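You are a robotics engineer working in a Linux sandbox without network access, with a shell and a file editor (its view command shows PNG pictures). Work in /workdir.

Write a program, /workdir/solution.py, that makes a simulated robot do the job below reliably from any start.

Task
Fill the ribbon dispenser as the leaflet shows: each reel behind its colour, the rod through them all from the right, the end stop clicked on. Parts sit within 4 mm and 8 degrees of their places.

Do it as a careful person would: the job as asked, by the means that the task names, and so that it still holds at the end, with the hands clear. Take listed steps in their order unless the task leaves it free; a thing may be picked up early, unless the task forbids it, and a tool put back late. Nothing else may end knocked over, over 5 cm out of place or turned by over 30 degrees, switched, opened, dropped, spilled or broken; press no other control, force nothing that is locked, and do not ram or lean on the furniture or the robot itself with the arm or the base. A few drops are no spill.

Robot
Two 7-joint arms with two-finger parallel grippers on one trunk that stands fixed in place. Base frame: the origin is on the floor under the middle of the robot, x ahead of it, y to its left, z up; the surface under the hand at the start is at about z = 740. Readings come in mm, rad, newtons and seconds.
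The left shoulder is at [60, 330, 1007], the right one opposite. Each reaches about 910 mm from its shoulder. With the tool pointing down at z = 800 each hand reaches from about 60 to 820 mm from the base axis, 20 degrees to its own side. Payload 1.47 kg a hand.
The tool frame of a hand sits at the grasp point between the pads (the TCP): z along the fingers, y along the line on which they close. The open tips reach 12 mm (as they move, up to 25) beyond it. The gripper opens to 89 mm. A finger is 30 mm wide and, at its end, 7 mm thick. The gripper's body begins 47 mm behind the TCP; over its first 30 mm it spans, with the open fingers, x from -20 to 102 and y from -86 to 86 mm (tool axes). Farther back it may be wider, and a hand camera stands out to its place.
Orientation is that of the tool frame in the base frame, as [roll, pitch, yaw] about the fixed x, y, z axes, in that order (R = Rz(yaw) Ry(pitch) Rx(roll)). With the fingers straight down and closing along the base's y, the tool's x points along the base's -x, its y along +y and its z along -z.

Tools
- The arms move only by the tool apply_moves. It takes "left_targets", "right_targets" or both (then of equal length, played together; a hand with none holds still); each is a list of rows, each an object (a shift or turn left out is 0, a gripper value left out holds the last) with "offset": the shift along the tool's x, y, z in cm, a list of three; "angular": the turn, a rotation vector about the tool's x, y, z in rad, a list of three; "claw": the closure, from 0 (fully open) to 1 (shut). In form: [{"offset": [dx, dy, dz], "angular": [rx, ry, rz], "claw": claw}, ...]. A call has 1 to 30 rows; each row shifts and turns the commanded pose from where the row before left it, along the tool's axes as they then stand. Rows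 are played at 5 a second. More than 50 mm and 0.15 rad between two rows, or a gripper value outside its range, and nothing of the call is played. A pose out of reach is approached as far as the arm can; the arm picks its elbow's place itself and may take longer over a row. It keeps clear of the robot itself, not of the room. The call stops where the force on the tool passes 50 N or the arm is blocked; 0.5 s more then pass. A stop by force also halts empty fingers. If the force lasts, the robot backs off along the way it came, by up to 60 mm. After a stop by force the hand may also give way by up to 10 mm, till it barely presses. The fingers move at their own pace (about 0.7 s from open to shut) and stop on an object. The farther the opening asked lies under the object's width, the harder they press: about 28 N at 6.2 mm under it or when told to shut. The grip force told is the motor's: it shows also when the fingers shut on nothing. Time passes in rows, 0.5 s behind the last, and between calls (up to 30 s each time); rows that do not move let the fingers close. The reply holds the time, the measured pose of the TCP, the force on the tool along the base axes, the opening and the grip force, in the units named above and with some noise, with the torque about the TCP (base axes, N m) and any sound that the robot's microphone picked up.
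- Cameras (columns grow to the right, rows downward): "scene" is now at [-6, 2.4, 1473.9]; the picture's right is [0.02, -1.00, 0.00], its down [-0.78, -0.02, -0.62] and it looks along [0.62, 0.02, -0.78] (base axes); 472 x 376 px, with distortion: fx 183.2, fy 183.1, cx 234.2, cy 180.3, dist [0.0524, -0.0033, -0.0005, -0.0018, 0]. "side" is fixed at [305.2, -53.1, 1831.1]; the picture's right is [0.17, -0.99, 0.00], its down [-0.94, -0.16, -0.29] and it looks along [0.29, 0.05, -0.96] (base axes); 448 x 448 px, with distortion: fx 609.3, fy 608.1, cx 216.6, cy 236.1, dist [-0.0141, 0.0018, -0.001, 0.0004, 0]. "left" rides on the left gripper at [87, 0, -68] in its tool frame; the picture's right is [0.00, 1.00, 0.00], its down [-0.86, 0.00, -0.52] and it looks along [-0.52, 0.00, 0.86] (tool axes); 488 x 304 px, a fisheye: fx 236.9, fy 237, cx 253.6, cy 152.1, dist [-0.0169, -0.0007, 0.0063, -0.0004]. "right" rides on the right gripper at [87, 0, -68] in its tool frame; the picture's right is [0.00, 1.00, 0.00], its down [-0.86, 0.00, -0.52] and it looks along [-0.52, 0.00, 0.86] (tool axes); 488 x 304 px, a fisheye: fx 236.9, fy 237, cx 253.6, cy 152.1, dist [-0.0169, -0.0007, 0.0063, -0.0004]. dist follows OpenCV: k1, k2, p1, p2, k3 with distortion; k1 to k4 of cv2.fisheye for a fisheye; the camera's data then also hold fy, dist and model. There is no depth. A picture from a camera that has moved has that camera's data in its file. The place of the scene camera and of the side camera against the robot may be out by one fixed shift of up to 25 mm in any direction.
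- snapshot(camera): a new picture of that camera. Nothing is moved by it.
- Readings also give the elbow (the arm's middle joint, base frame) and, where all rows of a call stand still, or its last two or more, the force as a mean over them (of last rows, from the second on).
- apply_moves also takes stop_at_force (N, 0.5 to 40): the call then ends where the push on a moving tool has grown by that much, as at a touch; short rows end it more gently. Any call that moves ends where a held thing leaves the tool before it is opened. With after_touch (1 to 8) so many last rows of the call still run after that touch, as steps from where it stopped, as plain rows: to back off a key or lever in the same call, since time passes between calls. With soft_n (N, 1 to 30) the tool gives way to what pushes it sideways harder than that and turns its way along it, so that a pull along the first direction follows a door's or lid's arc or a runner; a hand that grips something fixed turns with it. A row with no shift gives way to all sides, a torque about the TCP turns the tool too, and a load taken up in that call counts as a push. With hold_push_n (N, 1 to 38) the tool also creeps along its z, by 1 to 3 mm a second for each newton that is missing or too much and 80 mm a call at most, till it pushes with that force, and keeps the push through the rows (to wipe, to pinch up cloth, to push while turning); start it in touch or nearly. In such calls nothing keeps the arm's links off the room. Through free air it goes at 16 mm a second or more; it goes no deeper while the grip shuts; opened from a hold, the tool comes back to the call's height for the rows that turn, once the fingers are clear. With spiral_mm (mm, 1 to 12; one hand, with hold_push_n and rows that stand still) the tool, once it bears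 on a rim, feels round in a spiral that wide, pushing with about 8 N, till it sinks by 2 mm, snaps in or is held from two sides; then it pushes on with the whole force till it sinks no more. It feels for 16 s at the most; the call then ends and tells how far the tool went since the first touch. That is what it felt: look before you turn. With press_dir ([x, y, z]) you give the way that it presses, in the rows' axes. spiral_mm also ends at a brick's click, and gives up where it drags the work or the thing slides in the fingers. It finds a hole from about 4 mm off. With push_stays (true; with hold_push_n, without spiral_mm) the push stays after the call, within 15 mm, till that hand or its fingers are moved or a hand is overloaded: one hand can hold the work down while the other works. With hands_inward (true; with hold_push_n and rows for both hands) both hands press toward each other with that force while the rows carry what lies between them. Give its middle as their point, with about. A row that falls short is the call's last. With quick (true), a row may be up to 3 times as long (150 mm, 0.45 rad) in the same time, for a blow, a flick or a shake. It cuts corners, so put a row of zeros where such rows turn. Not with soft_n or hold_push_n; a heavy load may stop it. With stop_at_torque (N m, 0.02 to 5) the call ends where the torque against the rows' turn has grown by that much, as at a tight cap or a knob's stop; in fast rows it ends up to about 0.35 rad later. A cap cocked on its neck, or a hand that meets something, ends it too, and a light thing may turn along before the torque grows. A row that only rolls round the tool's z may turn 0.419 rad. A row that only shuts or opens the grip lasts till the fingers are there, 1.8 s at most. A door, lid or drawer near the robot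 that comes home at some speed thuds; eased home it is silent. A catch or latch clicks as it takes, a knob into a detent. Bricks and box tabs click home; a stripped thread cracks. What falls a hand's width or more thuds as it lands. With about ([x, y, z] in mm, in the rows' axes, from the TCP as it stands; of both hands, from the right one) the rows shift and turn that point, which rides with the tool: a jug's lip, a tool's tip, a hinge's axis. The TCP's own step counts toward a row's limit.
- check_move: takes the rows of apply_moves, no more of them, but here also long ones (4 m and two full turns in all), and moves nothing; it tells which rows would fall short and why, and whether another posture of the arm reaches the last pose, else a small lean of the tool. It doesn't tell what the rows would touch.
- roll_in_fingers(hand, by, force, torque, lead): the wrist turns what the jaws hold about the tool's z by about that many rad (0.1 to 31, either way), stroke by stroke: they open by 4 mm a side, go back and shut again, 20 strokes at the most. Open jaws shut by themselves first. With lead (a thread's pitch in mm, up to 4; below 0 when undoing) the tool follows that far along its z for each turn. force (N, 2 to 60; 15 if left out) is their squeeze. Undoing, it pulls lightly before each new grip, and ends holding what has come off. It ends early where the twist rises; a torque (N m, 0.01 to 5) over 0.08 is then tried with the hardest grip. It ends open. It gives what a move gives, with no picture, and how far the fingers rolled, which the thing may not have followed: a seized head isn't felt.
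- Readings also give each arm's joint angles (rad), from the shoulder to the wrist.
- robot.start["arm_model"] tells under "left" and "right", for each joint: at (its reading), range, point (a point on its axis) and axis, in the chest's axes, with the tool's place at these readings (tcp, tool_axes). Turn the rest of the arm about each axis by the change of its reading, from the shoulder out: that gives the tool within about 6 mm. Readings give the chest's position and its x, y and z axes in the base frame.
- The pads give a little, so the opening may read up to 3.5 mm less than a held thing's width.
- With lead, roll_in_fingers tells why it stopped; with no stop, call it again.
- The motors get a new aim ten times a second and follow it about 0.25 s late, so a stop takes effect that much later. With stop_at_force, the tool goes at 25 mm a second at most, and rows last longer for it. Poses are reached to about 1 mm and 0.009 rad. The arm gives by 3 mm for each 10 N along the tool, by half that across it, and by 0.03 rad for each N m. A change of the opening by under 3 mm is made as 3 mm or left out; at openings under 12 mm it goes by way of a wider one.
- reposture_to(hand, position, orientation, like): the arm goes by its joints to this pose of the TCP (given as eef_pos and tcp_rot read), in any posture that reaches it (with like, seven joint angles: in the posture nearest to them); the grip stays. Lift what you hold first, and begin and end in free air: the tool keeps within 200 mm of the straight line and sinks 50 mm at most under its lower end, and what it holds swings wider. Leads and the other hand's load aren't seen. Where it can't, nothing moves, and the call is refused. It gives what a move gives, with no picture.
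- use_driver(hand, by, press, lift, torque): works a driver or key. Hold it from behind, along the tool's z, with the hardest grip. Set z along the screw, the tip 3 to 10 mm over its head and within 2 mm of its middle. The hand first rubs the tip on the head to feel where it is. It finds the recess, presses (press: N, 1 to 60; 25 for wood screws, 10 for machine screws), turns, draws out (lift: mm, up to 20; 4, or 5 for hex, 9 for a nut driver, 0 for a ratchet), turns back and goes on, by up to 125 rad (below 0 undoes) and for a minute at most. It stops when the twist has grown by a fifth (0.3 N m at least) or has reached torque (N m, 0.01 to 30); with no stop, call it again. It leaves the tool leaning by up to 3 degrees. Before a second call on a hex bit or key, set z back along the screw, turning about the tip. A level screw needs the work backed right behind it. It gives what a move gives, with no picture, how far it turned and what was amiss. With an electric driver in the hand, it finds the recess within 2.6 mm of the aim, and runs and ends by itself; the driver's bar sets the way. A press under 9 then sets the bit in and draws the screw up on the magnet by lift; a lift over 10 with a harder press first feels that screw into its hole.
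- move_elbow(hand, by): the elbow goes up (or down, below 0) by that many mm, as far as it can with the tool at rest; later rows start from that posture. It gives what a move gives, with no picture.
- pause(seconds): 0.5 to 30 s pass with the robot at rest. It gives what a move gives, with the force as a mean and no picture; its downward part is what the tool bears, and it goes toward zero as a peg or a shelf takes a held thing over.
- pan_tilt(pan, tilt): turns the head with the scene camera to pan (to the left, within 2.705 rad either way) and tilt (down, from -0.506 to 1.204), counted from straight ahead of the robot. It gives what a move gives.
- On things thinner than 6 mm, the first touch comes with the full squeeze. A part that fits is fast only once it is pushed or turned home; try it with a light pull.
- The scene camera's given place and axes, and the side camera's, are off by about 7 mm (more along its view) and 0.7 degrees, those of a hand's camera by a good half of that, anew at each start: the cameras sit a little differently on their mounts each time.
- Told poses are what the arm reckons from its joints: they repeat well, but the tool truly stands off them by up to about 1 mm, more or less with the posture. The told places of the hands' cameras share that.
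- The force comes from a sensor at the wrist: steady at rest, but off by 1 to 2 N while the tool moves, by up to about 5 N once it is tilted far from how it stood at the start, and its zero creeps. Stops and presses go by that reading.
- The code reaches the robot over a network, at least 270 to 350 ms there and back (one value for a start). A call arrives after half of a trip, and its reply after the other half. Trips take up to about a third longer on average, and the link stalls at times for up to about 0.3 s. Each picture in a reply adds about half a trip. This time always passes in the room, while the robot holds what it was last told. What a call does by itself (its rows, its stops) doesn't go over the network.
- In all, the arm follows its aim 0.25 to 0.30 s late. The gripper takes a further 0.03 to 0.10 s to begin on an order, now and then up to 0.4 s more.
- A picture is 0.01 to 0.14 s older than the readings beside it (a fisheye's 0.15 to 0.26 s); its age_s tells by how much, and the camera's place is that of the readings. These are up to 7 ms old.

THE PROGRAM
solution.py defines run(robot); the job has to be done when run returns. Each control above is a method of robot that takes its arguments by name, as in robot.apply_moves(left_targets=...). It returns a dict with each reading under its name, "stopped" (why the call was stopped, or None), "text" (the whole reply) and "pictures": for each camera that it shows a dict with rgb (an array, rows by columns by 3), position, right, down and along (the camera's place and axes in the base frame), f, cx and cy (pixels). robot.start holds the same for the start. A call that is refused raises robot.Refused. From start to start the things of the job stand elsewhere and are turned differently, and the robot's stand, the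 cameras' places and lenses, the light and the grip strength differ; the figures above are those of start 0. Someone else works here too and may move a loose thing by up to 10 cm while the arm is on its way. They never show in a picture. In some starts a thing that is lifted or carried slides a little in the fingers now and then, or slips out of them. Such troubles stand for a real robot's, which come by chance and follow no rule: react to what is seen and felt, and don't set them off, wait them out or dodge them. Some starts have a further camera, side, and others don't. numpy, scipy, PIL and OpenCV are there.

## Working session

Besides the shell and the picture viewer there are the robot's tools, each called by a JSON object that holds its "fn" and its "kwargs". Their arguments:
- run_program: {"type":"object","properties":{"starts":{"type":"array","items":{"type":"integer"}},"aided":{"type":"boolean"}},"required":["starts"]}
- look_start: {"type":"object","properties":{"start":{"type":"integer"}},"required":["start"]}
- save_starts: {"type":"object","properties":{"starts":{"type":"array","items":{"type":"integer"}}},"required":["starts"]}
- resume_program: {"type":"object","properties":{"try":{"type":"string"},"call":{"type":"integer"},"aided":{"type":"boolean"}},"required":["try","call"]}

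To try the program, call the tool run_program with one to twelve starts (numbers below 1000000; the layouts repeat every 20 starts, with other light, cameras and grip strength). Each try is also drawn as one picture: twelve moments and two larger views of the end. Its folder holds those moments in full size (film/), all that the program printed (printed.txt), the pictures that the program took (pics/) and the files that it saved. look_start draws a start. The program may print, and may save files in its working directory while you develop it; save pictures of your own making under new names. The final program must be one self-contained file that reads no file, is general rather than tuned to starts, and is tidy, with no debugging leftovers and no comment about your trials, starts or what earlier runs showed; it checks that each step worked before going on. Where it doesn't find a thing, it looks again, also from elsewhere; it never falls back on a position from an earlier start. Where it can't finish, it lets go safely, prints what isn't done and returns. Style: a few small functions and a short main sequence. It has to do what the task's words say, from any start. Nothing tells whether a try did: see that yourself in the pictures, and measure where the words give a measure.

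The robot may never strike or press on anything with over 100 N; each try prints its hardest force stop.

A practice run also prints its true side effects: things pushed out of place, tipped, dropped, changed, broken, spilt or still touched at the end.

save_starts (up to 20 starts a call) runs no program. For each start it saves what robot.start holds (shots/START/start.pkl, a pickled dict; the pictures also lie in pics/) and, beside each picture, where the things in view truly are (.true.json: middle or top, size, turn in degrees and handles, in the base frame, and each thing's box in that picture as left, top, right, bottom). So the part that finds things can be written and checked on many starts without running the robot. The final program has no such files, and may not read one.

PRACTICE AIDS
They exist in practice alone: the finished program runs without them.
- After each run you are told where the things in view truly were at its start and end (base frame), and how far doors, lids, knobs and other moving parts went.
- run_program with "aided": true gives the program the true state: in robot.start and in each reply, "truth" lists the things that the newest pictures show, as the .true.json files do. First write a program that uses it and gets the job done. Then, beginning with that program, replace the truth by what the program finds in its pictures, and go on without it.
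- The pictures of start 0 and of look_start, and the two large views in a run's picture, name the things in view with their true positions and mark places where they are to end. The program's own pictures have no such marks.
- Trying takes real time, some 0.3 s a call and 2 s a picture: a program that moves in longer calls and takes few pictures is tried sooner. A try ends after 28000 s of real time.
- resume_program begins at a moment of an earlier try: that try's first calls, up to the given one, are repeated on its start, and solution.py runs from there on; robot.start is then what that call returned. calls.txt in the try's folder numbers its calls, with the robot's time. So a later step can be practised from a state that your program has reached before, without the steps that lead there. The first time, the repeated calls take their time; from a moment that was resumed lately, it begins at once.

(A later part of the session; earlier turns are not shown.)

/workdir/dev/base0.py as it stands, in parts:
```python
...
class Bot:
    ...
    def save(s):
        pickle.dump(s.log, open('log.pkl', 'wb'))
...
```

```bash
cd /workdir; cat solution.py
```

```text
"""Fills the ribbon dispenser: six reels behind their colours, the rod from the right, the end stop clicked on.

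Things are found in the hand cameras' pictures by fitting their outlines. Poses are 4 x 4 matrices, in mm and degrees.
The dispenser's frame has x along the axle toward the purple end, y away from the colour strip, z up from the table.
"""
from collections import namedtuple
from contextlib import suppress

import cv2
import numpy as np
from numpy.linalg import inv, norm
from scipy import ndimage
from scipy.optimize import least_squares
from scipy.spatial.transform import Rotation, Slerp

TABLE = 740.0
COLOURS = ['red', 'pink', 'yellow', 'green', 'blue', 'purple']
PITCH = 26.0


# ---------------------------------------------------------------- poses

def frame(place=(0, 0, 0), axes=np.eye(3)):
    pose = np.eye(4)
    pose[:3, :3], pose[:3, 3] = axes, place
    return pose


def shift(x=0.0, y=0.0, z=0.0):
    return frame((x, y, z))


def turn(axis, degrees):
    return frame(axes=Rotation.from_euler(axis, degrees, degrees=True).as_matrix())


def nudge(six):
    return frame(six[:3], Rotation.from_rotvec(np.radians(six[3:])).as_matrix())


def rotation(pose):
    return Rotation.from_matrix(pose[:3, :3])


def apply(pose, points):
    return np.asarray(points) @ pose[:3, :3].T + pose[:3, 3]


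def heading(pose):
    return np.degrees(np.arctan2(pose[1, 0], pose[0, 0]))


def wrap(degrees):
    return (degrees + 180) % 360 - 180


def gap(a, b):
    """Distance and angle between two poses."""
    return norm(a[:3, 3] - b[:3, 3]), np.degrees(rotation(inv(a) @ b).magnitude())


DOWN = turn('y', 180)


# ---------------------------------------------------------------- shapes
# A thing's x axis runs along the rod. An outline lists the edges of its coloured parts as seen
# from an eye: each row holds a point, the edge's direction, the way out of the part, and the tint.

# hue, its spread, and the least saturation
TINTS = {'red': (-1, 11, 0.55), 'pink': (332, 18, 0.25), 'yellow': (49, 11, 0.5), 'green': (128, 32, 0.35),
         'blue': (226, 15, 0.35), 'purple': (276, 30, 0.35), 'brass': (45, 11, 0.42)}
LAYER = {name: i for i, name in enumerate([*TINTS, 'black'])}
X, Y, Z = np.eye(3)
ANGLES = np.linspace(0, 2 * np.pi, 36, endpoint=False)[:, None]
RADIAL = np.cos(ANGLES) * Y + np.sin(ANGLES) * Z


def edge(points, along, out, tint):
    columns = np.broadcast_arrays(points, along, out)
    return np.column_stack([*columns, np.full(len(points), LAYER[tint])])


def ring(x, radius, out, tint):
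    return edge(x * X + radius * RADIAL, np.cross(X, RADIAL), out, tint)


def flanks(xs, radius, eye, tint):
    """The two lines along which a cylinder turns away from the eye."""
    spread = np.arccos(min(1, radius / np.hypot(eye[1], eye[2])))
    angles = np.arctan2(eye[2], eye[1]) + np.array([-spread, spread])
    outs = np.outer(np.cos(angles), Y) + np.outer(np.sin(angles), Z)
    return [edge(np.outer(xs, X) + radius * out, X, out, tint) for out in outs]


def rims(profile, eye, tint):
    """The arcs that a convex turned part, given by (x, radius) corners, has in its silhouette."""
    corners = np.array([(profile[0][0], 0), *profile, (profile[-1][0], 0)], float)
    normals = np.diff(corners, axis=0)[:, ::-1] * [-1, 1]
    normals /= norm(normals, axis=1)[:, None]
    arcs = []
    for (x, radius), a, b in zip(profile, normals, normals[1:]):
        first, second = (n[0] * (eye[0] - x) + n[1] * (RADIAL @ eye - radius) > 0 for n in (a, b))
        arcs.append(ring(x, radius, (a + b)[0] * X + (a + b)[1] * RADIAL, tint)[first != second])
    return arcs


def strip_outline(eye):
    steps = np.linspace(-6, 6, 4)
    return [edge([(i - 2.5) * PITCH, -36, 18.7] + out * [10, 9.5, 0] + np.outer(steps, along), along, out, tint)
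            for i, tint in enumerate(COLOURS) for out, along in ((X, Y), (-X, -Y), (Y, -X), (-Y, X))]


def reel_outline(eye, tint):
    parts = flanks([-4, 0, 4], 26.5, eye, tint)
    for end in (-1, 1):
        parts.append(ring(end * 8.5, 28, end * X, tint)[RADIAL @ eye > 28 + 0.3 * norm(eye)])
        if end * eye[0] > 10 + 0.3 * norm(eye):
            parts += [ring(end * 10.1, 24.5, RADIAL, tint), ring(end * 10.1, 11, -RADIAL, tint)[::2]]
    return parts


def rod_outline(eye):
    return (rims([(-11, 11), (11, 11)], eye, 'brass') + flanks(np.linspace(-8, 8, 9), 11, eye, 'brass')
            + flanks(np.linspace(25, 192, 40), 4, eye, 'brass') + [rims([(196, 4), (201, 1.5)], eye, 'brass')[1][::3]])


def stop_outline(eye):
    return rims([(-11, 9), (-9, 11), (11, 11)], eye, 'black') + flanks(np.linspace(-8, 10, 10), 11, eye, 'black')


# size: its width in the grip; height: of its middle over the table, at rest; mark: tint, place and radius of a patch
# that gives it away; yaws: the headings to try; slack: its play in a fit, per axis; least: the merit that a fit needs
Thing = namedtuple('Thing', 'name size outline height mark yaws slack least')
DISPENSER = Thing('dispenser', 56, strip_outline, 0, ('green', (13, -36, 18.7), 9), range(0, 360, 4), (8, 8, 3, 0, 0, 5), 0.4)
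ROD = Thing('rod', 22, rod_outline, 28, ('brass', (0, 0, 0), 11), range(0, 360, 2), (8, 8, 0, 0, 0, 5), 0.38)
STOP = Thing('end stop', 22, stop_outline, 19, ('black', (0, 0, 0), 11), range(0, 360, 15), (8, 8, 0, 0, 0, 15), 0.6)
REELS = [Thing(tint + ' reel', 56, lambda eye, tint=tint: reel_outline(eye, tint), 35,
               (tint, (0, 0, 0), 22), range(0, 180, 10), (8, 8, 3, 0, 0, 10), 0.35) for tint in COLOURS]


# ---------------------------------------------------------------- pictures

def soft(x):
    return np.clip(0.5 + x, 0, 1)


def sample(image, pixels):
    pixels = pixels.astype(np.float32)
    return cv2.remap(image, pixels[..., 0], pixels[..., 1], cv2.INTER_LINEAR)


class View:
    """One picture of a hand's fisheye camera, sorted into tints; open marks the pixels that the fingers do not hide."""

    def __init__(self, picture, hand):
        self.hand = hand
        axes = Rotation.from_matrix(np.column_stack([picture['right'], picture['down'], picture['along']]))
        self.told = frame(picture['position'], axes.as_matrix())
        self.focal, self.centre = np.array([picture['f'], picture['fy']]), np.array([picture['cx'], picture['cy']])
        self.lens = np.r_[picture['dist'][::-1], 1]
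        rgb = cv2.GaussianBlur(picture['rgb'].astype(np.float32), (0, 0), 0.7)
        for greyness in (0.55, 0.8):
            rgb /= np.median(rgb[(rgb.min(2) > greyness * rgb.max(2)) & (rgb.max(2) > 0.5 * np.median(rgb))], axis=0)
        hue, self.saturation, self.value = cv2.split(cv2.cvtColor(rgb, cv2.COLOR_RGB2HSV))
        red, green, blue = cv2.split(rgb)
        self.shades = {'black': self.value, 'brass': (blue + 0.02) / (green + 0.02), None: rgb.min(2)}
        lit = soft((self.value - 0.08) / 0.04)
        tints = [soft((spread - abs(wrap(hue - middle))) / 4) * soft((self.saturation - least) / 0.1) * lit
                 for middle, spread, least in TINTS.values()]
        black = (self.value < 0.4) & (red - blue < 0.02 + 0.15 * self.value) & (self.saturation < 0.45)
        black = ndimage.binary_opening(black, iterations=2)
        self.tints = np.array(tints + [ndimage.binary_dilation(black, iterations=3) & (self.value < 0.55)], np.float32)
        blobs = ndimage.label(black)[0]
        self.open = ~ndimage.binary_dilation(np.isin(blobs, blobs[-4][blobs[-4] > 0]), iterations=3)
        self.open[:3] = self.open[-20:] = self.open[:, :3] = self.open[:, -3:] = False

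    @property
    def pose(self):
        return self.told @ self.hand.mount

    def project(self, points):
        seen = apply(inv(self.pose), points)
        off = np.hypot(seen[..., 0], seen[..., 1]) + 1e-9
        angle = np.arctan2(off, seen[..., 2])
        return seen[..., :2] * (angle * np.polyval(self.lens, angle ** 2) / off)[..., None] * self.focal + self.centre

    def on_plane(self, pixel, z):
        way = (pixel - self.centre) / self.focal
        bent = norm(way) + 1e-9
        angle = bent / np.polyval(self.lens, bent ** 2)
        ray = self.pose[:3, :3] @ np.r_[way * np.sin(angle) / bent, np.cos(angle)]
        return self.pose[:3, 3] + ray * (z - self.pose[2, 3]) / min(ray[2], -1e-3)

    def at(self, image, pixels, *layer):
        u, v = np.moveaxis(np.rint(pixels).astype(int), -1, 0)
        return image[(*layer, v.clip(0, self.open.shape[0] - 1), u.clip(0, self.open.shape[1] - 1))]

    def expect(self, thing, pose):
        """Points of the thing's outline, their pixels, the outward normals there, and their tints."""
        rows = np.vstack(thing.outline(apply(inv(pose), self.pose[:3, 3])))
        points = rows[:, :3]
        pixels, ahead, beyond = self.project(apply(pose, [points, points + 0.1 * rows[:, 3:6], points + 0.1 * rows[:, 6:9]]))
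        normals = (ahead - pixels)[:, ::-1] * [1, -1]
        normals *= (np.sign((normals * (beyond - pixels)).sum(1)) / (norm(normals, axis=1) + 1e-9))[:, None]
        return points, pixels, normals, rows[:, 9].astype(int)

    def edges(self, thing, pose, reach):
        """The edges found within reach of the expected ones, and how many of those are not hidden."""
        points, pixels, normals, tints = self.expect(thing, pose)
        steps = np.arange(-reach - 0.5, reach + 1, 0.5)
        line = pixels[:, None] + normals[:, None] * steps[:, None]
        shade = self.shades.get(thing.mark[0], self.shades[None])
        inner, outer = (sample(shade, line + side * normals[:, None]) for side in (-0.75, 0.75))
        rise = outer - inner
        fits = np.maximum(*(self.at(self.tints, line - depth * normals[:, None], tints[:, None]) for depth in (1.5, 2.5)))
        crest = (rise >= np.roll(rise, 1, 1)) & (rise >= np.roll(rise, -1, 1)) & (rise > 0.015 + 0.05 * outer)
        merit = (crest * fits * np.sqrt(abs(rise)) * np.exp(-(steps / reach) ** 2))[:, 1:-1]
        each, best = np.arange(len(points)), merit.argmax(1) + 1
        before, top, after = (rise[each, best + k] for k in (-1, 0, 1))
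        offset = steps[best] + 0.25 * (before - after) / np.minimum(before - 2 * top + after, -1e-6)
        found = crest[each, best] & (fits[each, best] > 0.5)
        shown = (self.at(self.open, pixels) | found).sum()
        return (points[found], (pixels + normals * offset[:, None])[found], normals[found]), shown

    def misfit(self, edges, pose):
        points, pixels, normals = edges
        return ((self.project(apply(pose, points)) - pixels) * normals).sum(1)

    def match(self, thing, pose, reach):
        """Slides the outline over the picture; gives the best score and the pose that goes with it."""
        _, pixels, normals, tints = self.expect(thing, pose)
        slides = np.mgrid[-reach:reach + 1:2, -reach:reach + 1:2].reshape(2, -1).T
        inner, outer = (self.at(self.tints, pixels + side * normals + slides[:, None], tints) for side in (-2.5, 2.5))
        scores = (inner - outer).mean(1)
        place = self.on_plane(self.project(pose[:3, 3]) + slides[scores.argmax()], pose[2, 3])
        return scores.max(), frame(place, pose[:3, :3])

    def shows_bore(self, pose):
        """Whether the end of the stop that faces this camera is its open one."""
        rings = (self.project(apply(pose, radius * RADIAL - 11 * X)) for radius in (1.5, 7))
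        middle, rim = (np.median(self.at(self.value, pixels)) for pixels in rings)
        return middle < 0.55 * rim

    def patches(self, tint, radius, z):
        """The pixels where a patch of this tint and size may lie at this height, the likeliest first."""
        size = 0.6 * radius * self.focal[0] / (self.pose[2, 3] - z)
        layer = self.tints[LAYER[tint]] * self.open
        peaks = cv2.GaussianBlur(layer, (0, 0), size) - cv2.GaussianBlur(layer, (0, 0), 3 * size)
        v, u = np.nonzero((peaks == ndimage.maximum_filter(peaks, int(3 * size))) & (peaks > 0.12))
        return [np.array([u[i], v[i]]) for i in np.argsort(-peaks[v, u])]


Fix = namedtuple('Fix', 'pose merit count')


def fit(thing, views, pose, slack, reaches=(5, 3, 2)):
    """Moves the thing, by about slack on each of its six axes, till its outline lies on the edges seen."""
    def misfit(x):
        moved = pose @ nudge(x[:6] * slack)
        bleed = 0.8 * np.tanh(x[6])
        return np.concatenate([view.misfit(edges, moved) + bleed for view, (edges, _) in zip(views, seen)] + [x])

    x = np.zeros(7)
    for reach in reaches:
        seen = [view.edges(thing, pose @ nudge(x[:6] * slack), reach) for view in views]
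        x = least_squares(misfit, x, loss='cauchy', f_scale=reach / 4, max_nfev=12).x
    count = (abs(misfit(x)[:-7]) < 0.8).sum()
    return Fix(pose @ nudge(x[:6] * slack), count / max(30, sum(shown for _, shown in seen)), count)


def best_fit(thing, views, guesses, slack, reaches):
    return max((fit(thing, views, guess, slack, reaches) for guess in guesses), key=lambda fix: fix.count)


def anchor(view, pose):
    """Corrects the camera's place in this view so that it shows the dispenser at the given pose."""
    fix = fit(DISPENSER, [view], view.match(DISPENSER, pose, 10)[1], (5, 5, 3, 0, 0, 1))
    view.told = pose @ inv(fix.pose) @ view.told
    return fix.merit > 0.6


def fit_mount(views, pose):
    """Finds how the camera sits on its hand from several views of the colour strip.

    Gives the dispenser's pose, and how far the view that agrees least with it is off.
    """
    hand = views[0].hand
    rough = [fit(DISPENSER, [view], view.match(DISPENSER, pose, 20)[1], (8, 8, 8, 1, 1, 3)) for view in views]
    seen = [view.edges(DISPENSER, fix.pose, 1.5)[0] for view, fix in zip(views, rough)]

    def misfit(x):
        hand.mount = nudge(x[:6] * [2.5, 2.5, 2.5, 0.25, 0.25, 0.25])
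        moved = pose @ shift(x[6], x[7]) @ turn('z', x[8])
        sways = x[10:].reshape(-1, 3)
        offs = [view.misfit(edges, shift(*sway) @ moved) + x[9] for view, edges, sway in zip(views, seen, sways)]
        return np.concatenate([1.5 * np.concatenate(offs), x[:6], 2 * x[10:]])

    x = least_squares(misfit, np.zeros(10 + 3 * len(views))).x
    misfit(x)
    error = abs(x[10:]).max() if min(fix.count for fix in rough) > 25 else np.inf
    return pose @ shift(x[6], x[7]) @ turn('z', x[8]), error


# ---------------------------------------------------------------- the table

CELL = 4
GRID = np.stack(np.meshgrid(np.arange(100, 1000, CELL), np.arange(-700, 700, CELL), [TABLE], indexing='ij'), -1)[:, :, 0]


def cell_of(points):
    index = np.rint((np.asarray(points)[..., :2] - GRID[0, 0, :2]) / CELL).astype(int)
    return tuple(np.moveaxis(index.clip(0, np.array(GRID.shape[:2]) - 1), -1, 0))


def reach_to(mask):
    return ndimage.distance_transform_edt(~mask) * CELL


def thicker_than(mask, radius):
    return reach_to(reach_to(~mask) > radius) <= radius


def covered_cells(views):
    """The cells of the table that no view shows bare."""
    bare = np.zeros(GRID.shape[:2], bool)
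    for view in views:
        slope = ndimage.gaussian_gradient_magnitude(np.log(view.value + 0.05), 1)
< truncated lines 328-649 >
...heck_grip(hand, thing)
        return held

    def check_grip(self, hand, thing):
        need(abs(hand.width - thing.size) < 4, f'the {thing.name} is not in the fingers')

    def line_up(self, hand, thing, held, place):
        """Brings the held thing to a place by the dispenser, and looks till neither shifts; gives its pose in the hand."""
        hand.travel(shift(z=25) @ self.dispenser @ place @ inv(held), step=30)
        inspected = False
        for _ in range(6):
            self.check_grip(hand, thing)
            view = hand.look()
            guesses = hand.pose @ held, view.match(thing, hand.pose @ held, 30)[1]
            fix = best_fit(thing, [view], guesses, (5, 2, 5, 0, 2, 2), (8, 5, 3, 2))
            need(fix.merit > 0.5, f'the {thing.name} sits askew in the fingers')
            held = inv(hand.pose) @ fix.pose
            if not (self.track_dispenser(view) or inspected):
                self.inspect(hand)
                inspected = True
                hand.travel(shift(z=25) @ self.dispenser @ place @ inv(held), step=30)
            elif close_to(fix.pose, self.dispenser @ place, 1.3, 3):
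                break
            else:
                hand.settle(self.dispenser @ place @ inv(held), step=15)
        return held

    def back_up(self, hand, home, width=0):
        """Sets the fingertips against an outer face of the dispenser, on the axle and 11 mm from the given place."""
        goal = self.dispenser @ home @ shift(-14) @ turn('y', -4) @ shift(z=22) @ DOWN
        hand.travel(shift(z=34) @ goal @ shift(42), width=width)
        hand.feel(goal @ shift(42), 4, step=10)
        need(3 < hand.feel(goal, 2.5, step=2) < 18, 'the fingers do not meet the end of the dispenser')

    # -- the dispenser

    def parking_places(self, room, stop):
        """Places with room for the dispenser and the hands, its strip toward the robot; the handiest first."""
        places = []
        for x, y, yaw in np.mgrid[388:615:12, -104:125:12, -20:21:10].reshape(3, -1).T:
            pose = shift(x, y, TABLE) @ turn('z', yaw - 90)
            base = apply(pose, FOOTPRINT)
            spare = room[cell_of(base)].min()
            if spare > 0:
                hemmed = self.barred[cell_of(apply(pose, [(along, 66, 0) for along in range(-150, 330, 30)]))].any()
                crowded = stop is not None and within(like(stop, self.stop_lie) @ shift(-40), 72, 96, base).any()
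                handy = ((x - 490) / 90) ** 2 + ((y - 10) / 80) ** 2 + (yaw / 15) ** 2 + gap(pose, self.dispenser)[0] / 150
                places.append((handy + (max(0, 30 - spare) / 9) ** 2 + 20 * hemmed + 10 * crowded, pose))
        need(places, 'there is no room for the dispenser')
        places.sort(key=lambda pair: pair[0])
        return [pose for cost, pose in places if cost < places[0][0] + 2]

    def plan_carry(self, hand, room, goals):
        """The grip and the way to a parking place: low if the table is clear, else over the other things."""
        start = self.dispenser
        roomy = GRID[np.unravel_index(np.argmax(np.minimum(room, 115) - norm(GRID - start[:3, 3], axis=-1) / 20), room.shape)]
        for lift, goal in [(22, goal) for goal in goals[:40]] + [(78, goals[0])]:
            hold = min((shift(0, 8, 42.5) @ turn('z', flip) @ DOWN for flip in (0, 180)),
                       key=lambda hold: max(abs(hand.twist(pose @ hold) - 180) for pose in (start, goal)))
            for place in (goal[:3, 3], start[:3, 3], roomy):
                way = [pose @ hold for pose in (start, frame(place, start[:3, :3]), frame(place, goal[:3, :3]), goal)]
                poses = [pose for a, b in zip(way, way[1:]) for pose in hand.between(a, b, 12)]
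                if lift > 70 or all(room[cell_of(apply(pose @ inv(hold), FOOTPRINT))].min() > 4 for pose in poses):
                    return hold, [shift(z=lift) @ pose for pose in way], goal

    def park(self):
        """Stands the empty dispenser where both hands reach it, its strip toward the robot, unless it still stands there."""
        if not self.empty or (self.parked is not None and close_to(self.dispenser, self.parked, 30, 15)):
            return
        self.views = []
        self.dispenser = standing(self.find(DISPENSER))
        room = reach_to(thicker_than(self.covered & ~within(self.dispenser, 118, 68), 10))
        goals = self.parking_places(room, self.spot(STOP, self.views))
        if not any(close_to(goal, self.dispenser, 12, 7) for goal in goals):
            self.carry(room, goals)
        self.parked = self.dispenser

    def carry(self, room, goals):
        hand = self.left if self.dispenser[1, 3] > 0 else self.right
        hold, way, goal = self.plan_carry(hand, room, goals)
        pose = self.reach_for(hand, DISPENSER, self.dispenser, hold)
        need(close_to(pose, self.dispenser, 15, 5), 'the dispenser has been moved')
        hand.grip(0)
        if 45 < hand.width < 62 and hand.move(shift(z=way[0][2, 3] - hand.aim[2, 3]) @ hand.aim, *way[1:], step=15):
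            self.dispenser = goal
        if hand.width > 45:
            hand.move(shift(z=TABLE + 42.5 - hand.aim[2, 3]) @ hand.aim, step=8)
        hand.grip(FULL_WIDTH)
        hand.rise(110)
        self.dispenser = self.recheck(DISPENSER, hand.look(), self.dispenser)
        hand.retire()
        need(close_to(self.dispenser, goal, 20, 10), 'the dispenser did not arrive')

    def calibrate(self, hand):
        """Finds how a camera sits on its hand by looking at the colour strip from several sides."""
        self.clear_hands()
        self.inspect(hand)
        strip, views = hand.facing(self.dispenser @ shift(0, -36, 19)), []
        for along, yaw, roll, distance in SIGHTS:
            slant = turn('z', yaw * hand.side) @ turn('x', roll * hand.side)
            hand.move(strip @ shift(along) @ slant @ shift(z=distance) @ DOWN)
            views.append(hand.look())
        pose, error = fit_mount(views, self.dispenser)
        if error > 2.5:
            hand.mount = np.eye(4)
            raise Failed(f'the {hand.name} camera does not see the strip steadily')
        self.dispenser = pose

    # -- the reels

    def load(self, hand, reel):
        """Stands a reel in the slot behind its colour, with the fingers set away from the cheek or the last reel."""
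        pose = hand.facing(self.find(reel))
        lean = turn('x', np.clip((norm(hand.from_shoulder(pose)) - 620) / 6, 0, 15) * hand.side)
        inward = (5, 3, 3, 0, 3, 5)[REELS.index(reel)]
        held = self.pick_up(hand, reel, self.reach_for(hand, reel, pose, lean @ shift(inward, 0, 14) @ DOWN) @ lean)
        slot = slot_of(reel) @ turn('z', 90 - 90 * hand.side)
        for _ in range(3):
            held = self.line_up(hand, reel, held, shift(z=58) @ slot)
            if hand.feel(shift(z=-1) @ self.dispenser @ slot @ inv(held), 4) < 14.5:
                hand.let_go(11)
                self.empty = False
                return
            self.inspect(hand)
        raise Failed(f'the {reel.name} does not go into its slot')

    def fill(self, hand, reels):
        """Loads reels till each of them is seen standing in its slot."""
        (self.right if hand is self.left else self.left).retire()
        for _ in range(len(reels) + 2):
            view = self.inspect(hand)
            missing = [reel for reel in reels if not self.shows(view, reel, slot_of(reel))]
            if not missing:
                return
            self.load(hand, missing[0])
        raise Failed('the reels do not stay in their slots')

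    # -- the rod

    def sight_rod(self, held):
        """Measures the held rod and the dispenser from above and from the front with the left camera."""
        self.check_grip(self.right, ROD)
        views = []
        for roll in (0, 38):
            self.left.travel(self.dispenser @ shift(95, 0, 60) @ turn('x', roll) @ DOWN @ shift(z=-125))
            views.append(self.left.look())
        self.dispenser = self.recheck(DISPENSER, views[0], self.dispenser)
        need(all([anchor(view, self.dispenser) for view in views]), 'the strip is hidden')
        guesses = [self.right.pose @ held @ turn('y', droop) for droop in (0, 4, -4, 8, 12)]
        fix = best_fit(ROD, views, guesses, (3, 2, 4, 0, 3, 2), (14, 7, 3, 2))
        need(fix.merit > 0.45, 'the rod sits askew in the fingers')
        seen = inv(self.right.pose) @ fix.pose
        held = shift(seen[0, 3], 0, seen[2, 3]) @ turn('y', np.degrees(np.arctan2(-seen[2, 0], seen[0, 0])))
        # The pads centre the rod, so where it seems to lie aside, the camera errs, and as much about the dispenser.
        rod = self.right.pose @ held
        error = shift(*apply(rod, ROD_TIP)) @ turn('z', heading(rod) - heading(fix.pose)) @ shift(*-apply(fix.pose, ROD_TIP))
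        self.dispenser = error @ self.dispenser
        return held

    def steer_rod(self, held, aside, up):
        """Holds the rod on its line, or this far off it, with the tip just outside the first cheek."""
        hand, rod = self.right, self.dispenser @ ROD_HOME @ shift(-198, aside, up)
        hand.settle(rod @ inv(held), step=10)
        for _ in range(3):
            miss = (apply(inv(rod) @ hand.pose @ held, ROD_TIP) - ROD_TIP) * [0, 1, 1]
            if norm(miss) > 0.8:
                hand.move(shift(*rod[:3, :3] @ -miss) @ hand.aim)

    def push_rod(self, held, outside, force, step):
        """Slides the rod along the dispenser till it is this far from home; tells whether it got there."""
        way = apply(inv(self.dispenser @ ROD_HOME) @ self.right.pose, held[:3, 3])[0] + outside
        return self.right.feel(shift(*self.dispenser[:3, 0] * way) @ self.right.aim, force, step) < 4

    def pass_cheek(self, held):
        """Takes the rod through the second cheek, swivelling it in the first one till the tip finds the hole."""
        hand, pivot = self.right, self.dispenser @ AXLE @ shift(CHEEK - 6)
        for up, aside in ((0, 0), (1.1, 0), (0, 1.1), (0, -1.1), (-1.1, 0)):
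            swivel = pivot @ nudge([0, 0, 0, 0, up, aside]) @ inv(pivot)
            hand.move(swivel @ hand.aim)
            if self.push_rod(held, 3, 9, 2):
                return True
            self.push_rod(held, 30, 9, 3)
            hand.move(inv(swivel) @ hand.aim)
        return False

    def thread(self):
        """Pushes the rod through both cheeks and all reels from the right."""
        hand = self.right
        self.left.retire()
        held = self.pick_up(hand, ROD, self.reach_for(hand, ROD, self.find(ROD), shift(-6, 0, 17) @ DOWN))
        ready = self.dispenser @ ROD_HOME @ shift(-204) @ inv(held)
        hand.travel(shift(z=35) @ ready, step=20)
        hand.feel(ready, 3, step=8)
        for aside, up in AIMS:
            for _ in range(3):
                before, held = held, self.sight_rod(held)
                self.steer_rod(held, aside, up)
                if close_to(before, held, 5, 2):
                    break
            self.back_up(self.left, AXLE @ shift(11 - CHEEK), 26)
            through = self.push_rod(held, 176, 5, 2) and self.push_rod(held, 30, 9, 4) and self.pass_cheek(held)
            self.left.back_off()
            if through:
                break
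            self.push_rod(held, 202, 10, 5)
        need(through, 'the rod does not go through')
        self.check_grip(hand, ROD)
        hand.let_go()
        hand.back_off()

    # -- the end stop

    def slide_stop_on(self):
        """Sets the end stop loosely on the rod's tip, while the other hand keeps the rod from backing out."""
        hand = self.left
        hold = shift(-8, 0, 18.5) @ DOWN
        pose = self.reach_for(hand, STOP, like(self.find(STOP), self.stop_lie), hold)
        if hand.look().shows_bore(pose):
            pose = self.reach_for(hand, STOP, pose @ turn('z', 180), hold)
        held = self.pick_up(hand, STOP, pose)
        self.inspect(hand)
        self.back_up(self.right, ROD_HOME)
        self.right.move(self.right.aim @ shift(2))
        for aside, up in AIMS:
            self.inspect(hand)
            home = STOP_HOME @ shift(0, aside, up)
            held = self.line_up(hand, STOP, held, home @ shift(-22))
            if 2.5 < hand.feel(self.dispenser @ home @ shift(9) @ inv(held), 3, step=3) < 13.5:
                hand.let_go(14)
                hand.move(hand.aim @ shift(28), step=8)
                return
            hand.move(self.dispenser @ home @ shift(-22) @ inv(held), step=5)
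        self.stop_lie = pose @ turn('z', 180)
        raise Failed('the end stop does not go on the rod')

    def press(self, steps):
        """Shifts both hands by these steps, each along its own axes; tells whether something snapped."""
        rows = [[{'offset': (step[i] / 10).tolist()} for step in steps] + [STILL] * 3 for i in (0, 1)]
        reply = self.robot.apply_moves(left_targets=rows[0], right_targets=rows[1])
        for hand in self.hands:
            hand.read(reply)
            hand.aim = hand.pose
        return 'snap' in reply['text']

    def squeeze(self):
        """Presses the hands together till something snaps, then eases off; they yield to side loads, which jam the stop."""
        zeros = [hand.force for hand in self.hands]
        steps, snapped = [], False
        while not snapped and len(steps) < 22 and len(steps) - 4 < norm(self.left.force - zeros[0]) < 46:
            loads = np.array([(hand.force - zero) @ hand.pose[:3, :3] for hand, zero in zip(self.hands, zeros)])
            steps.append(loads * [0, 0.7, 0.7] - [2.2, 0, 0])
            snapped = self.press(steps[-1:])
        return self.press(-np.array(steps[::-1])) or snapped

    def cap(self):
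        """Puts the end stop on the rod's tip and presses it home against the other hand."""
        self.right.retire()
        if self.shows(self.inspect(self.left), STOP, STOP_HOME):
            self.back_up(self.right, ROD_HOME)
        else:
            self.slide_stop_on()
        self.back_up(self.left, STOP_HOME)
        snapped = self.squeeze()
        for hand in self.hands:
            hand.back_off()
        self.right.retire()
        need(snapped and self.shows(self.inspect(self.left), STOP, STOP_HOME), 'the end stop has not clicked on')


def run(robot):
    job = Job(robot)
    left, right = job.hands
    left.unfold()
    right.unfold()
    steps = [('calibrate the left camera', job.calibrate, left),
             ('calibrate the right camera', job.calibrate, right),
             ('load the left reels', job.fill, left, REELS[:3]),
             ('load the right reels', job.fill, right, REELS[:2:-1]),
             ('check the left reels', job.fill, left, REELS[:3]),
             ('thread the rod', job.thread),
             ('click the end stop on', job.cap)]
    while steps and job.attempt(*steps[0][1:]):
        steps.pop(0)
    job.clear_hands()
    print('Not done: ' + ', '.join(step[0] for step in steps) + '.' if steps else 'The dispenser is filled.')
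```

```bash
cd /workdir; sed -n 322,655p solution.py
```

```text
def covered_cells(views):
    """The cells of the table that no view shows bare."""
    bare = np.zeros(GRID.shape[:2], bool)
    for view in views:
        slope = ndimage.gaussian_gradient_magnitude(np.log(view.value + 0.05), 1)
        plain = (slope < 0.022) & (view.saturation < 0.2) & (view.value > 0.4) & view.open
        blobs = ndimage.label(ndimage.binary_opening(plain, iterations=2))[0]
        table = blobs == np.bincount(blobs.ravel())[1:].argmax() + 1
        bare |= view.at(ndimage.binary_dilation(table), view.project(GRID))
    return ~bare


def search(thing, view, barred):
    """Every place in the picture where the thing may lie, outside the barred cells."""
    tint, mark, radius = thing.mark
    z = TABLE + thing.height + mark[2]
    pixels = [pixel for pixel in view.patches(tint, radius, z) if not barred[cell_of(view.on_plane(pixel, TABLE))]]
    fixes = []
    for pixel in pixels[:4]:
        guesses = [shift(*view.on_plane(pixel, z)) @ turn('z', yaw) @ inv(shift(*mark)) for yaw in thing.yaws]
        score, pose = max((view.match(thing, guess, 8) for guess in guesses), key=lambda pair: pair[0])
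        if score > 0.25:
            fixes.append(fit(thing, [view], pose, thing.slack))
    return fixes


def barred_cells(covered):
    """Where nothing of the job can lie: off the table, out of reach, or under something as big as the leaflet."""
    return (reach_to(thicker_than(covered, 85)) < 6) | (abs(GRID[..., 0] - 540) > 340) | (abs(GRID[..., 1]) > 620)


def best_fix(thing, views, barred):
    """The pose at which the thing shows best in these pictures, or None."""
    scored = [(fix.merit * view.match(thing, fix.pose, 0)[0], fix.pose)
              for view in views for fix in search(thing, view, barred)]
    score, pose = max(scored, key=lambda pair: pair[0], default=(0, None))
    return pose if score > thing.least else None


# ---------------------------------------------------------------- hands

FULL_WIDTH = 88.8
CRUISE = TABLE + 155
ELBOW_UP = [0.2, 0, -0.1, 1.9, 0.25, 1.2, 1.57]
STILL = {'offset': [0, 0, 0]}


class Hand:
    """One arm: its last readings, the pose it was last told (aim), and where it took what it holds (source)."""

    def __init__(self, robot, name):
        self.robot, self.name = robot, name
        self.side = 1 if name == 'left' else -1
        self.mount = np.eye(4)
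        self.source = None
        self.read(robot.start)
        self.aim = self.pose

    def read(self, reply):
        axes = Rotation.from_euler('xyz', reply[self.name + '_tcp_rot']).as_matrix()
        self.pose = frame(reply[self.name + '_eef_pos'], axes)
        self.width = reply[self.name + '_width']
        self.force = np.array(reply[self.name + '_force'])

    def look(self):
        return View(self.robot.snapshot(camera=self.name)['pictures'][self.name], self)

    def from_shoulder(self, pose):
        return pose[:2, 3] - [60, 330 * self.side]

    def bearing(self, pose):
        x, y = self.from_shoulder(pose)
        return np.degrees(np.arctan2(y, x))

    def twist(self, pose):
        """The wrist's turn, 0 to 360 degrees, counted from its stop where the camera faces the shoulder."""
        return (heading(pose @ DOWN) - self.bearing(pose)) % 360

    def facing(self, pose):
        """The pose or its reverse, whichever leaves the camera on this hand's side of a tool that points down on it."""
        return min(pose, pose @ turn('z', 180), key=lambda each: abs(self.twist(each @ DOWN) - 180 - 70 * self.side))

    def between(self, start, goal, step):
        """Poses along the straight way to the goal, turning so that the wrist does not meet its stop."""
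        first, last = (self.twist(pose) + self.bearing(pose) for pose in (start, goal))
        tilts = [turn('z', -first) @ start, turn('z', -last) @ goal]
        angle = abs(last - first) + gap(*tilts)[1]
        count = int(max(gap(start, goal)[0] / step, angle / min(7.5, step / 4))) + 1
        tilt = Slerp([0, 1], Rotation.from_matrix([pose[:3, :3] for pose in tilts]))
        return [shift(*start[:3, 3] + t * (goal - start)[:3, 3]) @ turn('z', first + t * (last - first))
                @ frame(axes=tilt(t).as_matrix()) for t in np.linspace(0, 1, count + 1)[1:]]

    def rows(self, path, step):
        poses = [self.aim]
        for goal in path:
            poses += self.between(poses[-1], goal, step)
        steps = [inv(a) @ b for a, b in zip(poses, poses[1:])]
        return [{'offset': (each[:3, 3] / 10).tolist(), 'angular': rotation(each).as_rotvec().tolist()} for each in steps]

    def play(self, rows, **options):
        """Plays the rows; tells whether they ran to their end."""
        reply = self.robot.apply_moves(**{self.name + '_targets': rows}, **options)
        self.read(reply)
        if reply['stopped'] or 'out of reach' in reply['text']:
            self.aim = self.pose
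            return False
        return True

    def move(self, *path, step=40, width=None, **options):
        rows = self.rows(path, step) + [STILL] * 2
        if width is not None:
            rows[0]['claw'] = 1 - width / FULL_WIDTH
        self.aim = path[-1]
        return all(self.play(rows[i:i + 30], **options) for i in range(0, len(rows), 30))

    def settle(self, goal, **options):
        """Moves there, and corrects what the readings show to be left over."""
        for _ in range(3):
            if not self.move(goal, **options):
                return False
            if abs(self.pose - goal)[:3, 3].max() < 0.7 and gap(self.pose, goal)[1] < 0.45:
                break
            self.aim = self.pose
        return True

    def travel(self, goal, **options):
        """Goes up, across above everything on the table, and down."""
        lifted = [shift(z=CRUISE - pose[2, 3]) @ pose for pose in (self.aim, goal) if pose[2, 3] < CRUISE - 5]
        return self.move(*lifted, goal, **options)

    def rise(self, by):
        return self.move(shift(z=by) @ self.aim, step=25)

    def back_off(self):
        """Leaves an end of the dispenser: a little toward the camera's side, then up."""
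        self.move(self.aim @ shift(7), step=5)
        self.rise(85)

    def feel(self, goal, force, step=5):
        """Moves there slowly and stops at a touch; gives the way that is left."""
        self.move(goal, step=step, stop_at_force=force)
        return gap(self.pose, goal)[0]

    def let_go(self, clearance=18):
        self.grip(min(self.width + clearance, FULL_WIDTH))
        self.source = None

    def put_back(self):
        """Sets down what the fingers still hold, where they took it."""
        if self.source is not None and self.width > 8:
            self.travel(shift(z=30) @ self.source, step=25)
            self.feel(self.source, 3)
            self.let_go()
        self.source = None

    def grip(self, width):
        self.play([{'claw': 1 - width / FULL_WIDTH}])

    def lookout(self, x=500, y=340):
        return shift(x, y * self.side, TABLE + 250) @ turn('z', -90 * self.side) @ turn('y', 15) @ DOWN

    def unfold(self):
        """Takes a posture from which the table is in reach, if the arm finds a way there."""
        pose = self.lookout()
        with suppress(self.robot.Refused):
            self.read(self.robot.reposture_to(hand=self.name, position=pose[:3, 3].tolist(), like=ELBOW_UP,
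                                              orientation=rotation(pose).as_euler('xyz').tolist()))
        self.aim = self.pose

    def retire(self):
        if gap(self.aim, self.lookout())[0] > 5:
            self.travel(self.lookout())
        if self.width < FULL_WIDTH - 5:
            self.grip(FULL_WIDTH)


# ---------------------------------------------------------------- the job

AXLE = shift(0, 8, 60)
CHEEK = 88.5
ROD_HOME = AXLE @ shift(CHEEK + 11) @ turn('z', 180)
ROD_TIP = np.array([201, 0, 0])
STOP_HOME = AXLE @ shift(-CHEEK - 11.5, 0, -1)
AIMS = [(0, 1), (0, 1), (0, 3), (2, 1), (-2, 1), (0, -1)]  # offsets, aside and up, for setting one part on another
SIGHTS = [(-30, 0, 0, 105), (90, 0, 0, 135), (0, 30, 0, 165), (0, 0, 30, 115), (0, -90, 0, 125), (0, -170, 0, 115)]
FOOTPRINT = np.mgrid[-88:89:16, -52:53:13, :1].reshape(3, -1).T


class Failed(Exception):
    """A step did not work; it may be tried again."""


def need(condition, what):
    if not condition:
        raise Failed(what)


def within(pose, half_x, half_y, points=GRID):
    return (abs(apply(inv(pose), points)[..., :2]) < [half_x, half_y]).all(-1)


def slot_of(reel):
    return shift((REELS.index(reel) - 2.5) * PITCH, 8, 58)


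def standing(pose):
    return shift(z=TABLE - pose[2, 3]) @ pose


def like(pose, other):
    """The pose or its reverse, whichever is nearer to the other."""
    return min(pose, pose @ turn('z', 180), key=lambda each: gap(each, other)[1])


def close_to(a, b, distance, angle):
    return np.less(gap(a, b), (distance, angle)).all()


class Job:
    def __init__(self, robot):
        self.robot = robot
        self.left, self.right = self.hands = Hand(robot, 'left'), Hand(robot, 'right')
        self.views = []
        self.stop_lie = turn('z', -90)
        self.covered = self.barred = self.dispenser = self.parked = None
        self.empty = True

    def attempt(self, step, *arguments):
        """Runs a step; if it fails, frees the hands, forgets what was seen, and runs it again."""
        for _ in range(5):
            try:
                self.park()
                step(*arguments)
                return True
            except (Failed, ValueError, self.robot.Refused) as trouble:
                print(f'Trouble: {trouble}.')
                self.clear_hands()
                self.views = []
        return False

    def clear_hands(self):
        for hand in sorted(self.hands, key=lambda hand: hand.source is not None):
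            hand.put_back()
            hand.retire()

    # -- finding and taking things

    def survey(self, x):
        self.clear_hands()
        self.views = []
        for hand in self.hands:
            for y in (340, 180, 20):
                hand.travel(hand.lookout(x, y))
                self.views.append(hand.look())
            hand.retire()
        self.covered = covered_cells(self.views)
        self.barred = barred_cells(self.covered)
        pose = self.spot(DISPENSER, self.views)
        self.dispenser = self.dispenser if pose is None else standing(pose)

    def spot(self, thing, views):
        trough = thing is STOP and within(self.dispenser, 95, 56)
        return best_fix(thing, views, self.barred | trough)

    def find(self, thing):
        """Where the thing lies by the last survey, or else by a new one from another place."""
        pose = self.spot(thing, self.views) if self.views else None
        for x in (500, 430, 560):
            if pose is None:
                self.survey(x)
                pose = self.spot(thing, self.views)
        need(pose is not None, f'the {thing.name} is not to be seen')
        return pose

    def recheck(self, thing, view, pose):
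        """Where the thing is in a new picture: at about the same place, or else anywhere in it."""
        fix = fit(thing, [view], view.match(thing, pose, 16)[1], thing.slack)
        elsewhere = self.spot(thing, [view]) if fix.merit < 0.6 else None
        need(elsewhere is not None or fix.merit > thing.least, f'the {thing.name} is no longer where it was')
        pose = like(fix.pose if elsewhere is None else elsewhere, pose)
        return standing(pose) if thing is DISPENSER else pose

    def track_dispenser(self, view):
        """Follows small shifts of the dispenser; tells whether it was seen."""
        fix = fit(DISPENSER, [view], self.dispenser, (3, 3, 0, 0, 0, 1))
        if fix.count > 26:
            self.dispenser = fix.pose
        return fix.count > 4

    def inspect(self, hand):
        """Looks at the whole dispenser from above."""
        hand.travel(hand.facing(self.dispenser @ shift(-30 * hand.side, 0, 190)) @ DOWN, step=30)
        view = hand.look()
        self.dispenser = self.recheck(DISPENSER, view, self.dispenser)
        self.track_dispenser(view)
        return view

    def shows(self, view, thing, home):
        """Whether the picture shows the thing at its place in the dispenser."""
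        fix = fit(thing, [view], self.dispenser @ home, (2, 2, 0, 0, 0, 2))
        return fix.count > 12 and close_to(fix.pose, self.dispenser @ home, 4, 8)

    def reach_for(self, hand, thing, pose, hold):
        """Brings the open fingers round the thing, looking again and again on the way; gives its pose."""
        width = FULL_WIDTH if thing is DISPENSER else thing.size + 22
        for _ in range(4):
            for height, leeway in ((110, 15), (40, 6), (0, 4)):
                goal = pose @ hold
                if height > 100:
                    need(hand.travel(shift(z=height) @ goal, width=width), f'the {thing.name} is out of reach')
                else:
                    hand.settle(shift(z=36) @ goal)
                arrived = height > 0 or hand.feel(goal, 5, step=8) < 3
                before, pose = pose, self.recheck(thing, hand.look(), pose)
                if not arrived or gap(before, pose)[0] > leeway:
                    break
            else:
                return pose
        raise Failed(f'the fingers do not get round the {thing.name}')

    def pick_up(self, hand, thing, pose):
        """Grips and lifts the thing that lies between the fingers; gives its pose in the hand."""
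        hand.grip(0)
        held, hand.source = inv(hand.pose) @ pose, hand.aim
        self.check_grip(hand, thing)
        hand.rise(CRUISE - hand.aim[2, 3])
        self.check_grip(hand, thing)
        return held

    def check_grip(self, hand, thing):
        need(abs(hand.width - thing.size) < 4, f'the {thing.name} is not in the fingers')

    def line_up(self, hand, thing, held, place):
```

```bash
cd /workdir; python3 -c "
from PIL import Image, ImageDraw
names=['266','268','272','275','276','281','287','289','293','295','308','321']
W,H=488,304
s=Image.new('RGB',(W*3,H*4))
for i,n in enumerate(names):
    im=Image.open(f'runs/024_start121/pics/{n}_left.png').convert('RGB')
    ImageDraw.Draw(im).text((4,4),n,fill=(255,0,0))
    s.paste(im,((i%3)*W,(i//3)*H))
s.save('dev/d121.png')
"
```

```text
(no output)
```

View /workdir/dev/d121.png

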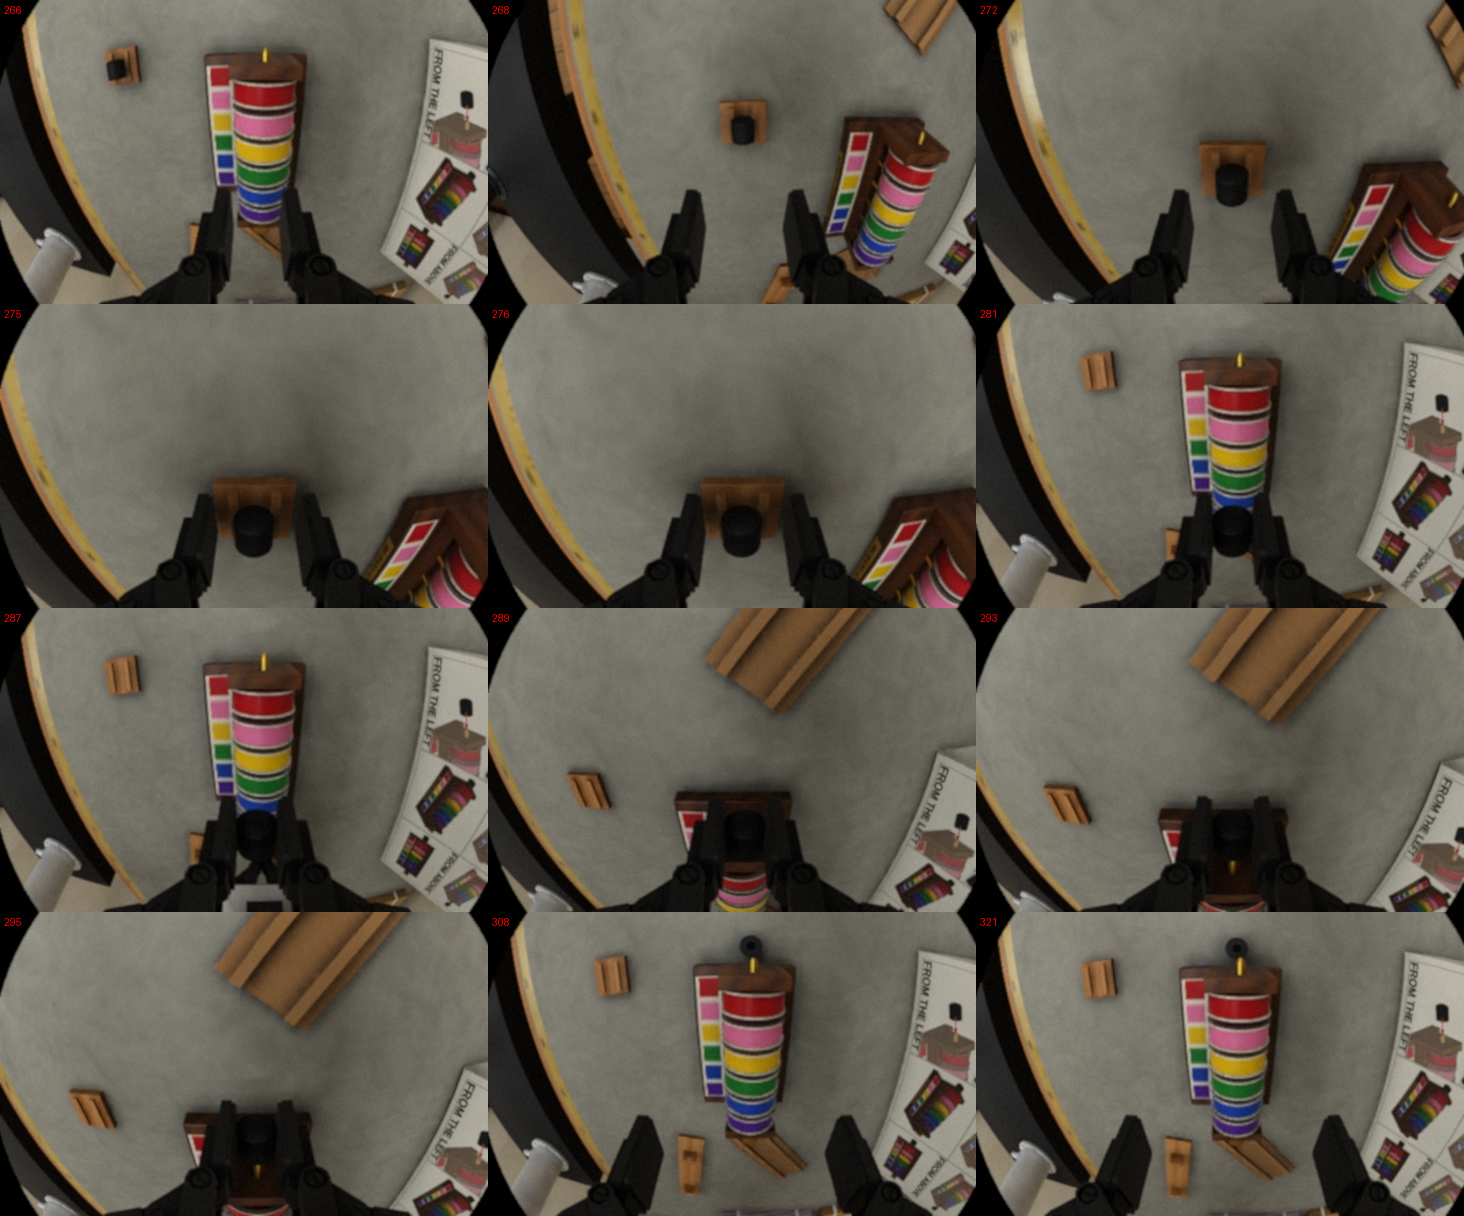

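```bash
cd /workdir; cat dev/sq.sh; cat dev/build.sh; ls dev; python3 -c "
from PIL import Image, ImageDraw
import glob
ims=[]
for n in ['276','281','289','293','295']:
    im=Image.open(f'runs/024_start121/pics/{n}_left.png').convert('RGB').crop((190,160,320,304)).resize((520,576),Image.BICUBIC).point(lambda v:int(255*(v/255)**0.55))
    ImageDraw.Draw(im).text((4,4),n,fill=(255,0,0)); ims.append(im)
s=Image.new('RGB',(520*3,576*2))
for i,im in enumerate(ims): s.paste(im,((i%3)*520,(i//3)*576))
s.save('dev/d121b.png')
"
```

```text
#!/bin/bash
# sq.sh file-with-body
cd /workdir; dev/build.sh
cat >> solution.py <<F

def _run(robot):
    job=Job(robot); L,R=job.hands
    tr={t['name']:t for t in robot.start.get('truth',[])}
    note([(k,v['centre'],v['yaw']) for k,v in tr.items() if 'disp' in k or 'stop' in k])
    job.dispenser=shift($2)@turn('z',$3)
    def show(reply):
        out=[]
        for h in job.hands:
            F=np.array(reply[h.name+'_force'])-zero[h.name][0]; M=np.array(reply[h.name+'_torque'])-zero[h.name][1]
            h.read(reply); rv=np.degrees(Rotation.from_matrix(h.pose[:3,:3]@rot0[h.name].T).as_rotvec())
            r=np.cross(F,M)/max(1,F@F)*1000; r=r+F*(-15*h.side-r[1])/(F[1] if abs(F[1])>.5 else 1)
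            out.append('%s F=%s at=%s rot=%s'%(h.name[0],np.round(F,1).tolist(),np.round(h.pose[:3,3]+r,1).tolist(),np.round(rv,1).tolist()))
        note('   %%',*out,'SNAP' if 'snap' in reply['text'] else '')
    def tare():
        rep=robot.pause(seconds=0.6)
        for h in job.hands:
            h.read(rep); zero[h.name]=(np.array(rep[h.name+'_force']),np.array(rep[h.name+'_torque'])); rot0[h.name]=h.pose[:3,:3]
    zero={}; rot0={}
$(sed 's/^/    /' $1)
F
#!/bin/bash
cd /workdir; cat dev/p_geo.py dev/p_see.py dev/p_hand.py dev/p_task.py > solution.py
[ "$1" = final ] || cat dev/logwrap.py >> solution.py
python3 -m pyflakes solution.py 2>/dev/null; python3 -c "import ast;ast.parse(open('solution.py').read())"
base0.py
build.sh
c1.py
cam0.py
d121.png
e1.py
e2.py
e3.py
e4.py
e5.py
edit.py
kin.py
lay.py
lib.py
logwrap.py
m1.pkl
m1.py
m2.py
m3.py
meas.py
old_see_016.py
old_task_012.py
old_task_013.py
old_task_014.py
old_task_016.py
old_task_022.py
p_geo.py
p_hand.py
p_see.py
p_task.py
rect.py
res.sh
sheet.py
sol_017.py
sol_023_final.py
sq.sh
st.py
t1.py
t10.py
t11.py
t12.py
t13.py
t14.py
t2.py
t20.py
t21.py
t22.py
t23.py
t24.py
t25.py
t26.py
t27.py
t28.py
t29.py
t3.py
t30.py
t30b.py
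t31.py
t32.py
t33.py
t34.py
t35.py
t36.py
t37.py
t38.py
t39.py
t4.py
t5.py
t6.py
t7.py
t8.py
t9.py
tr.sh
x1.py
x2.py
x3.py
x4.py
```

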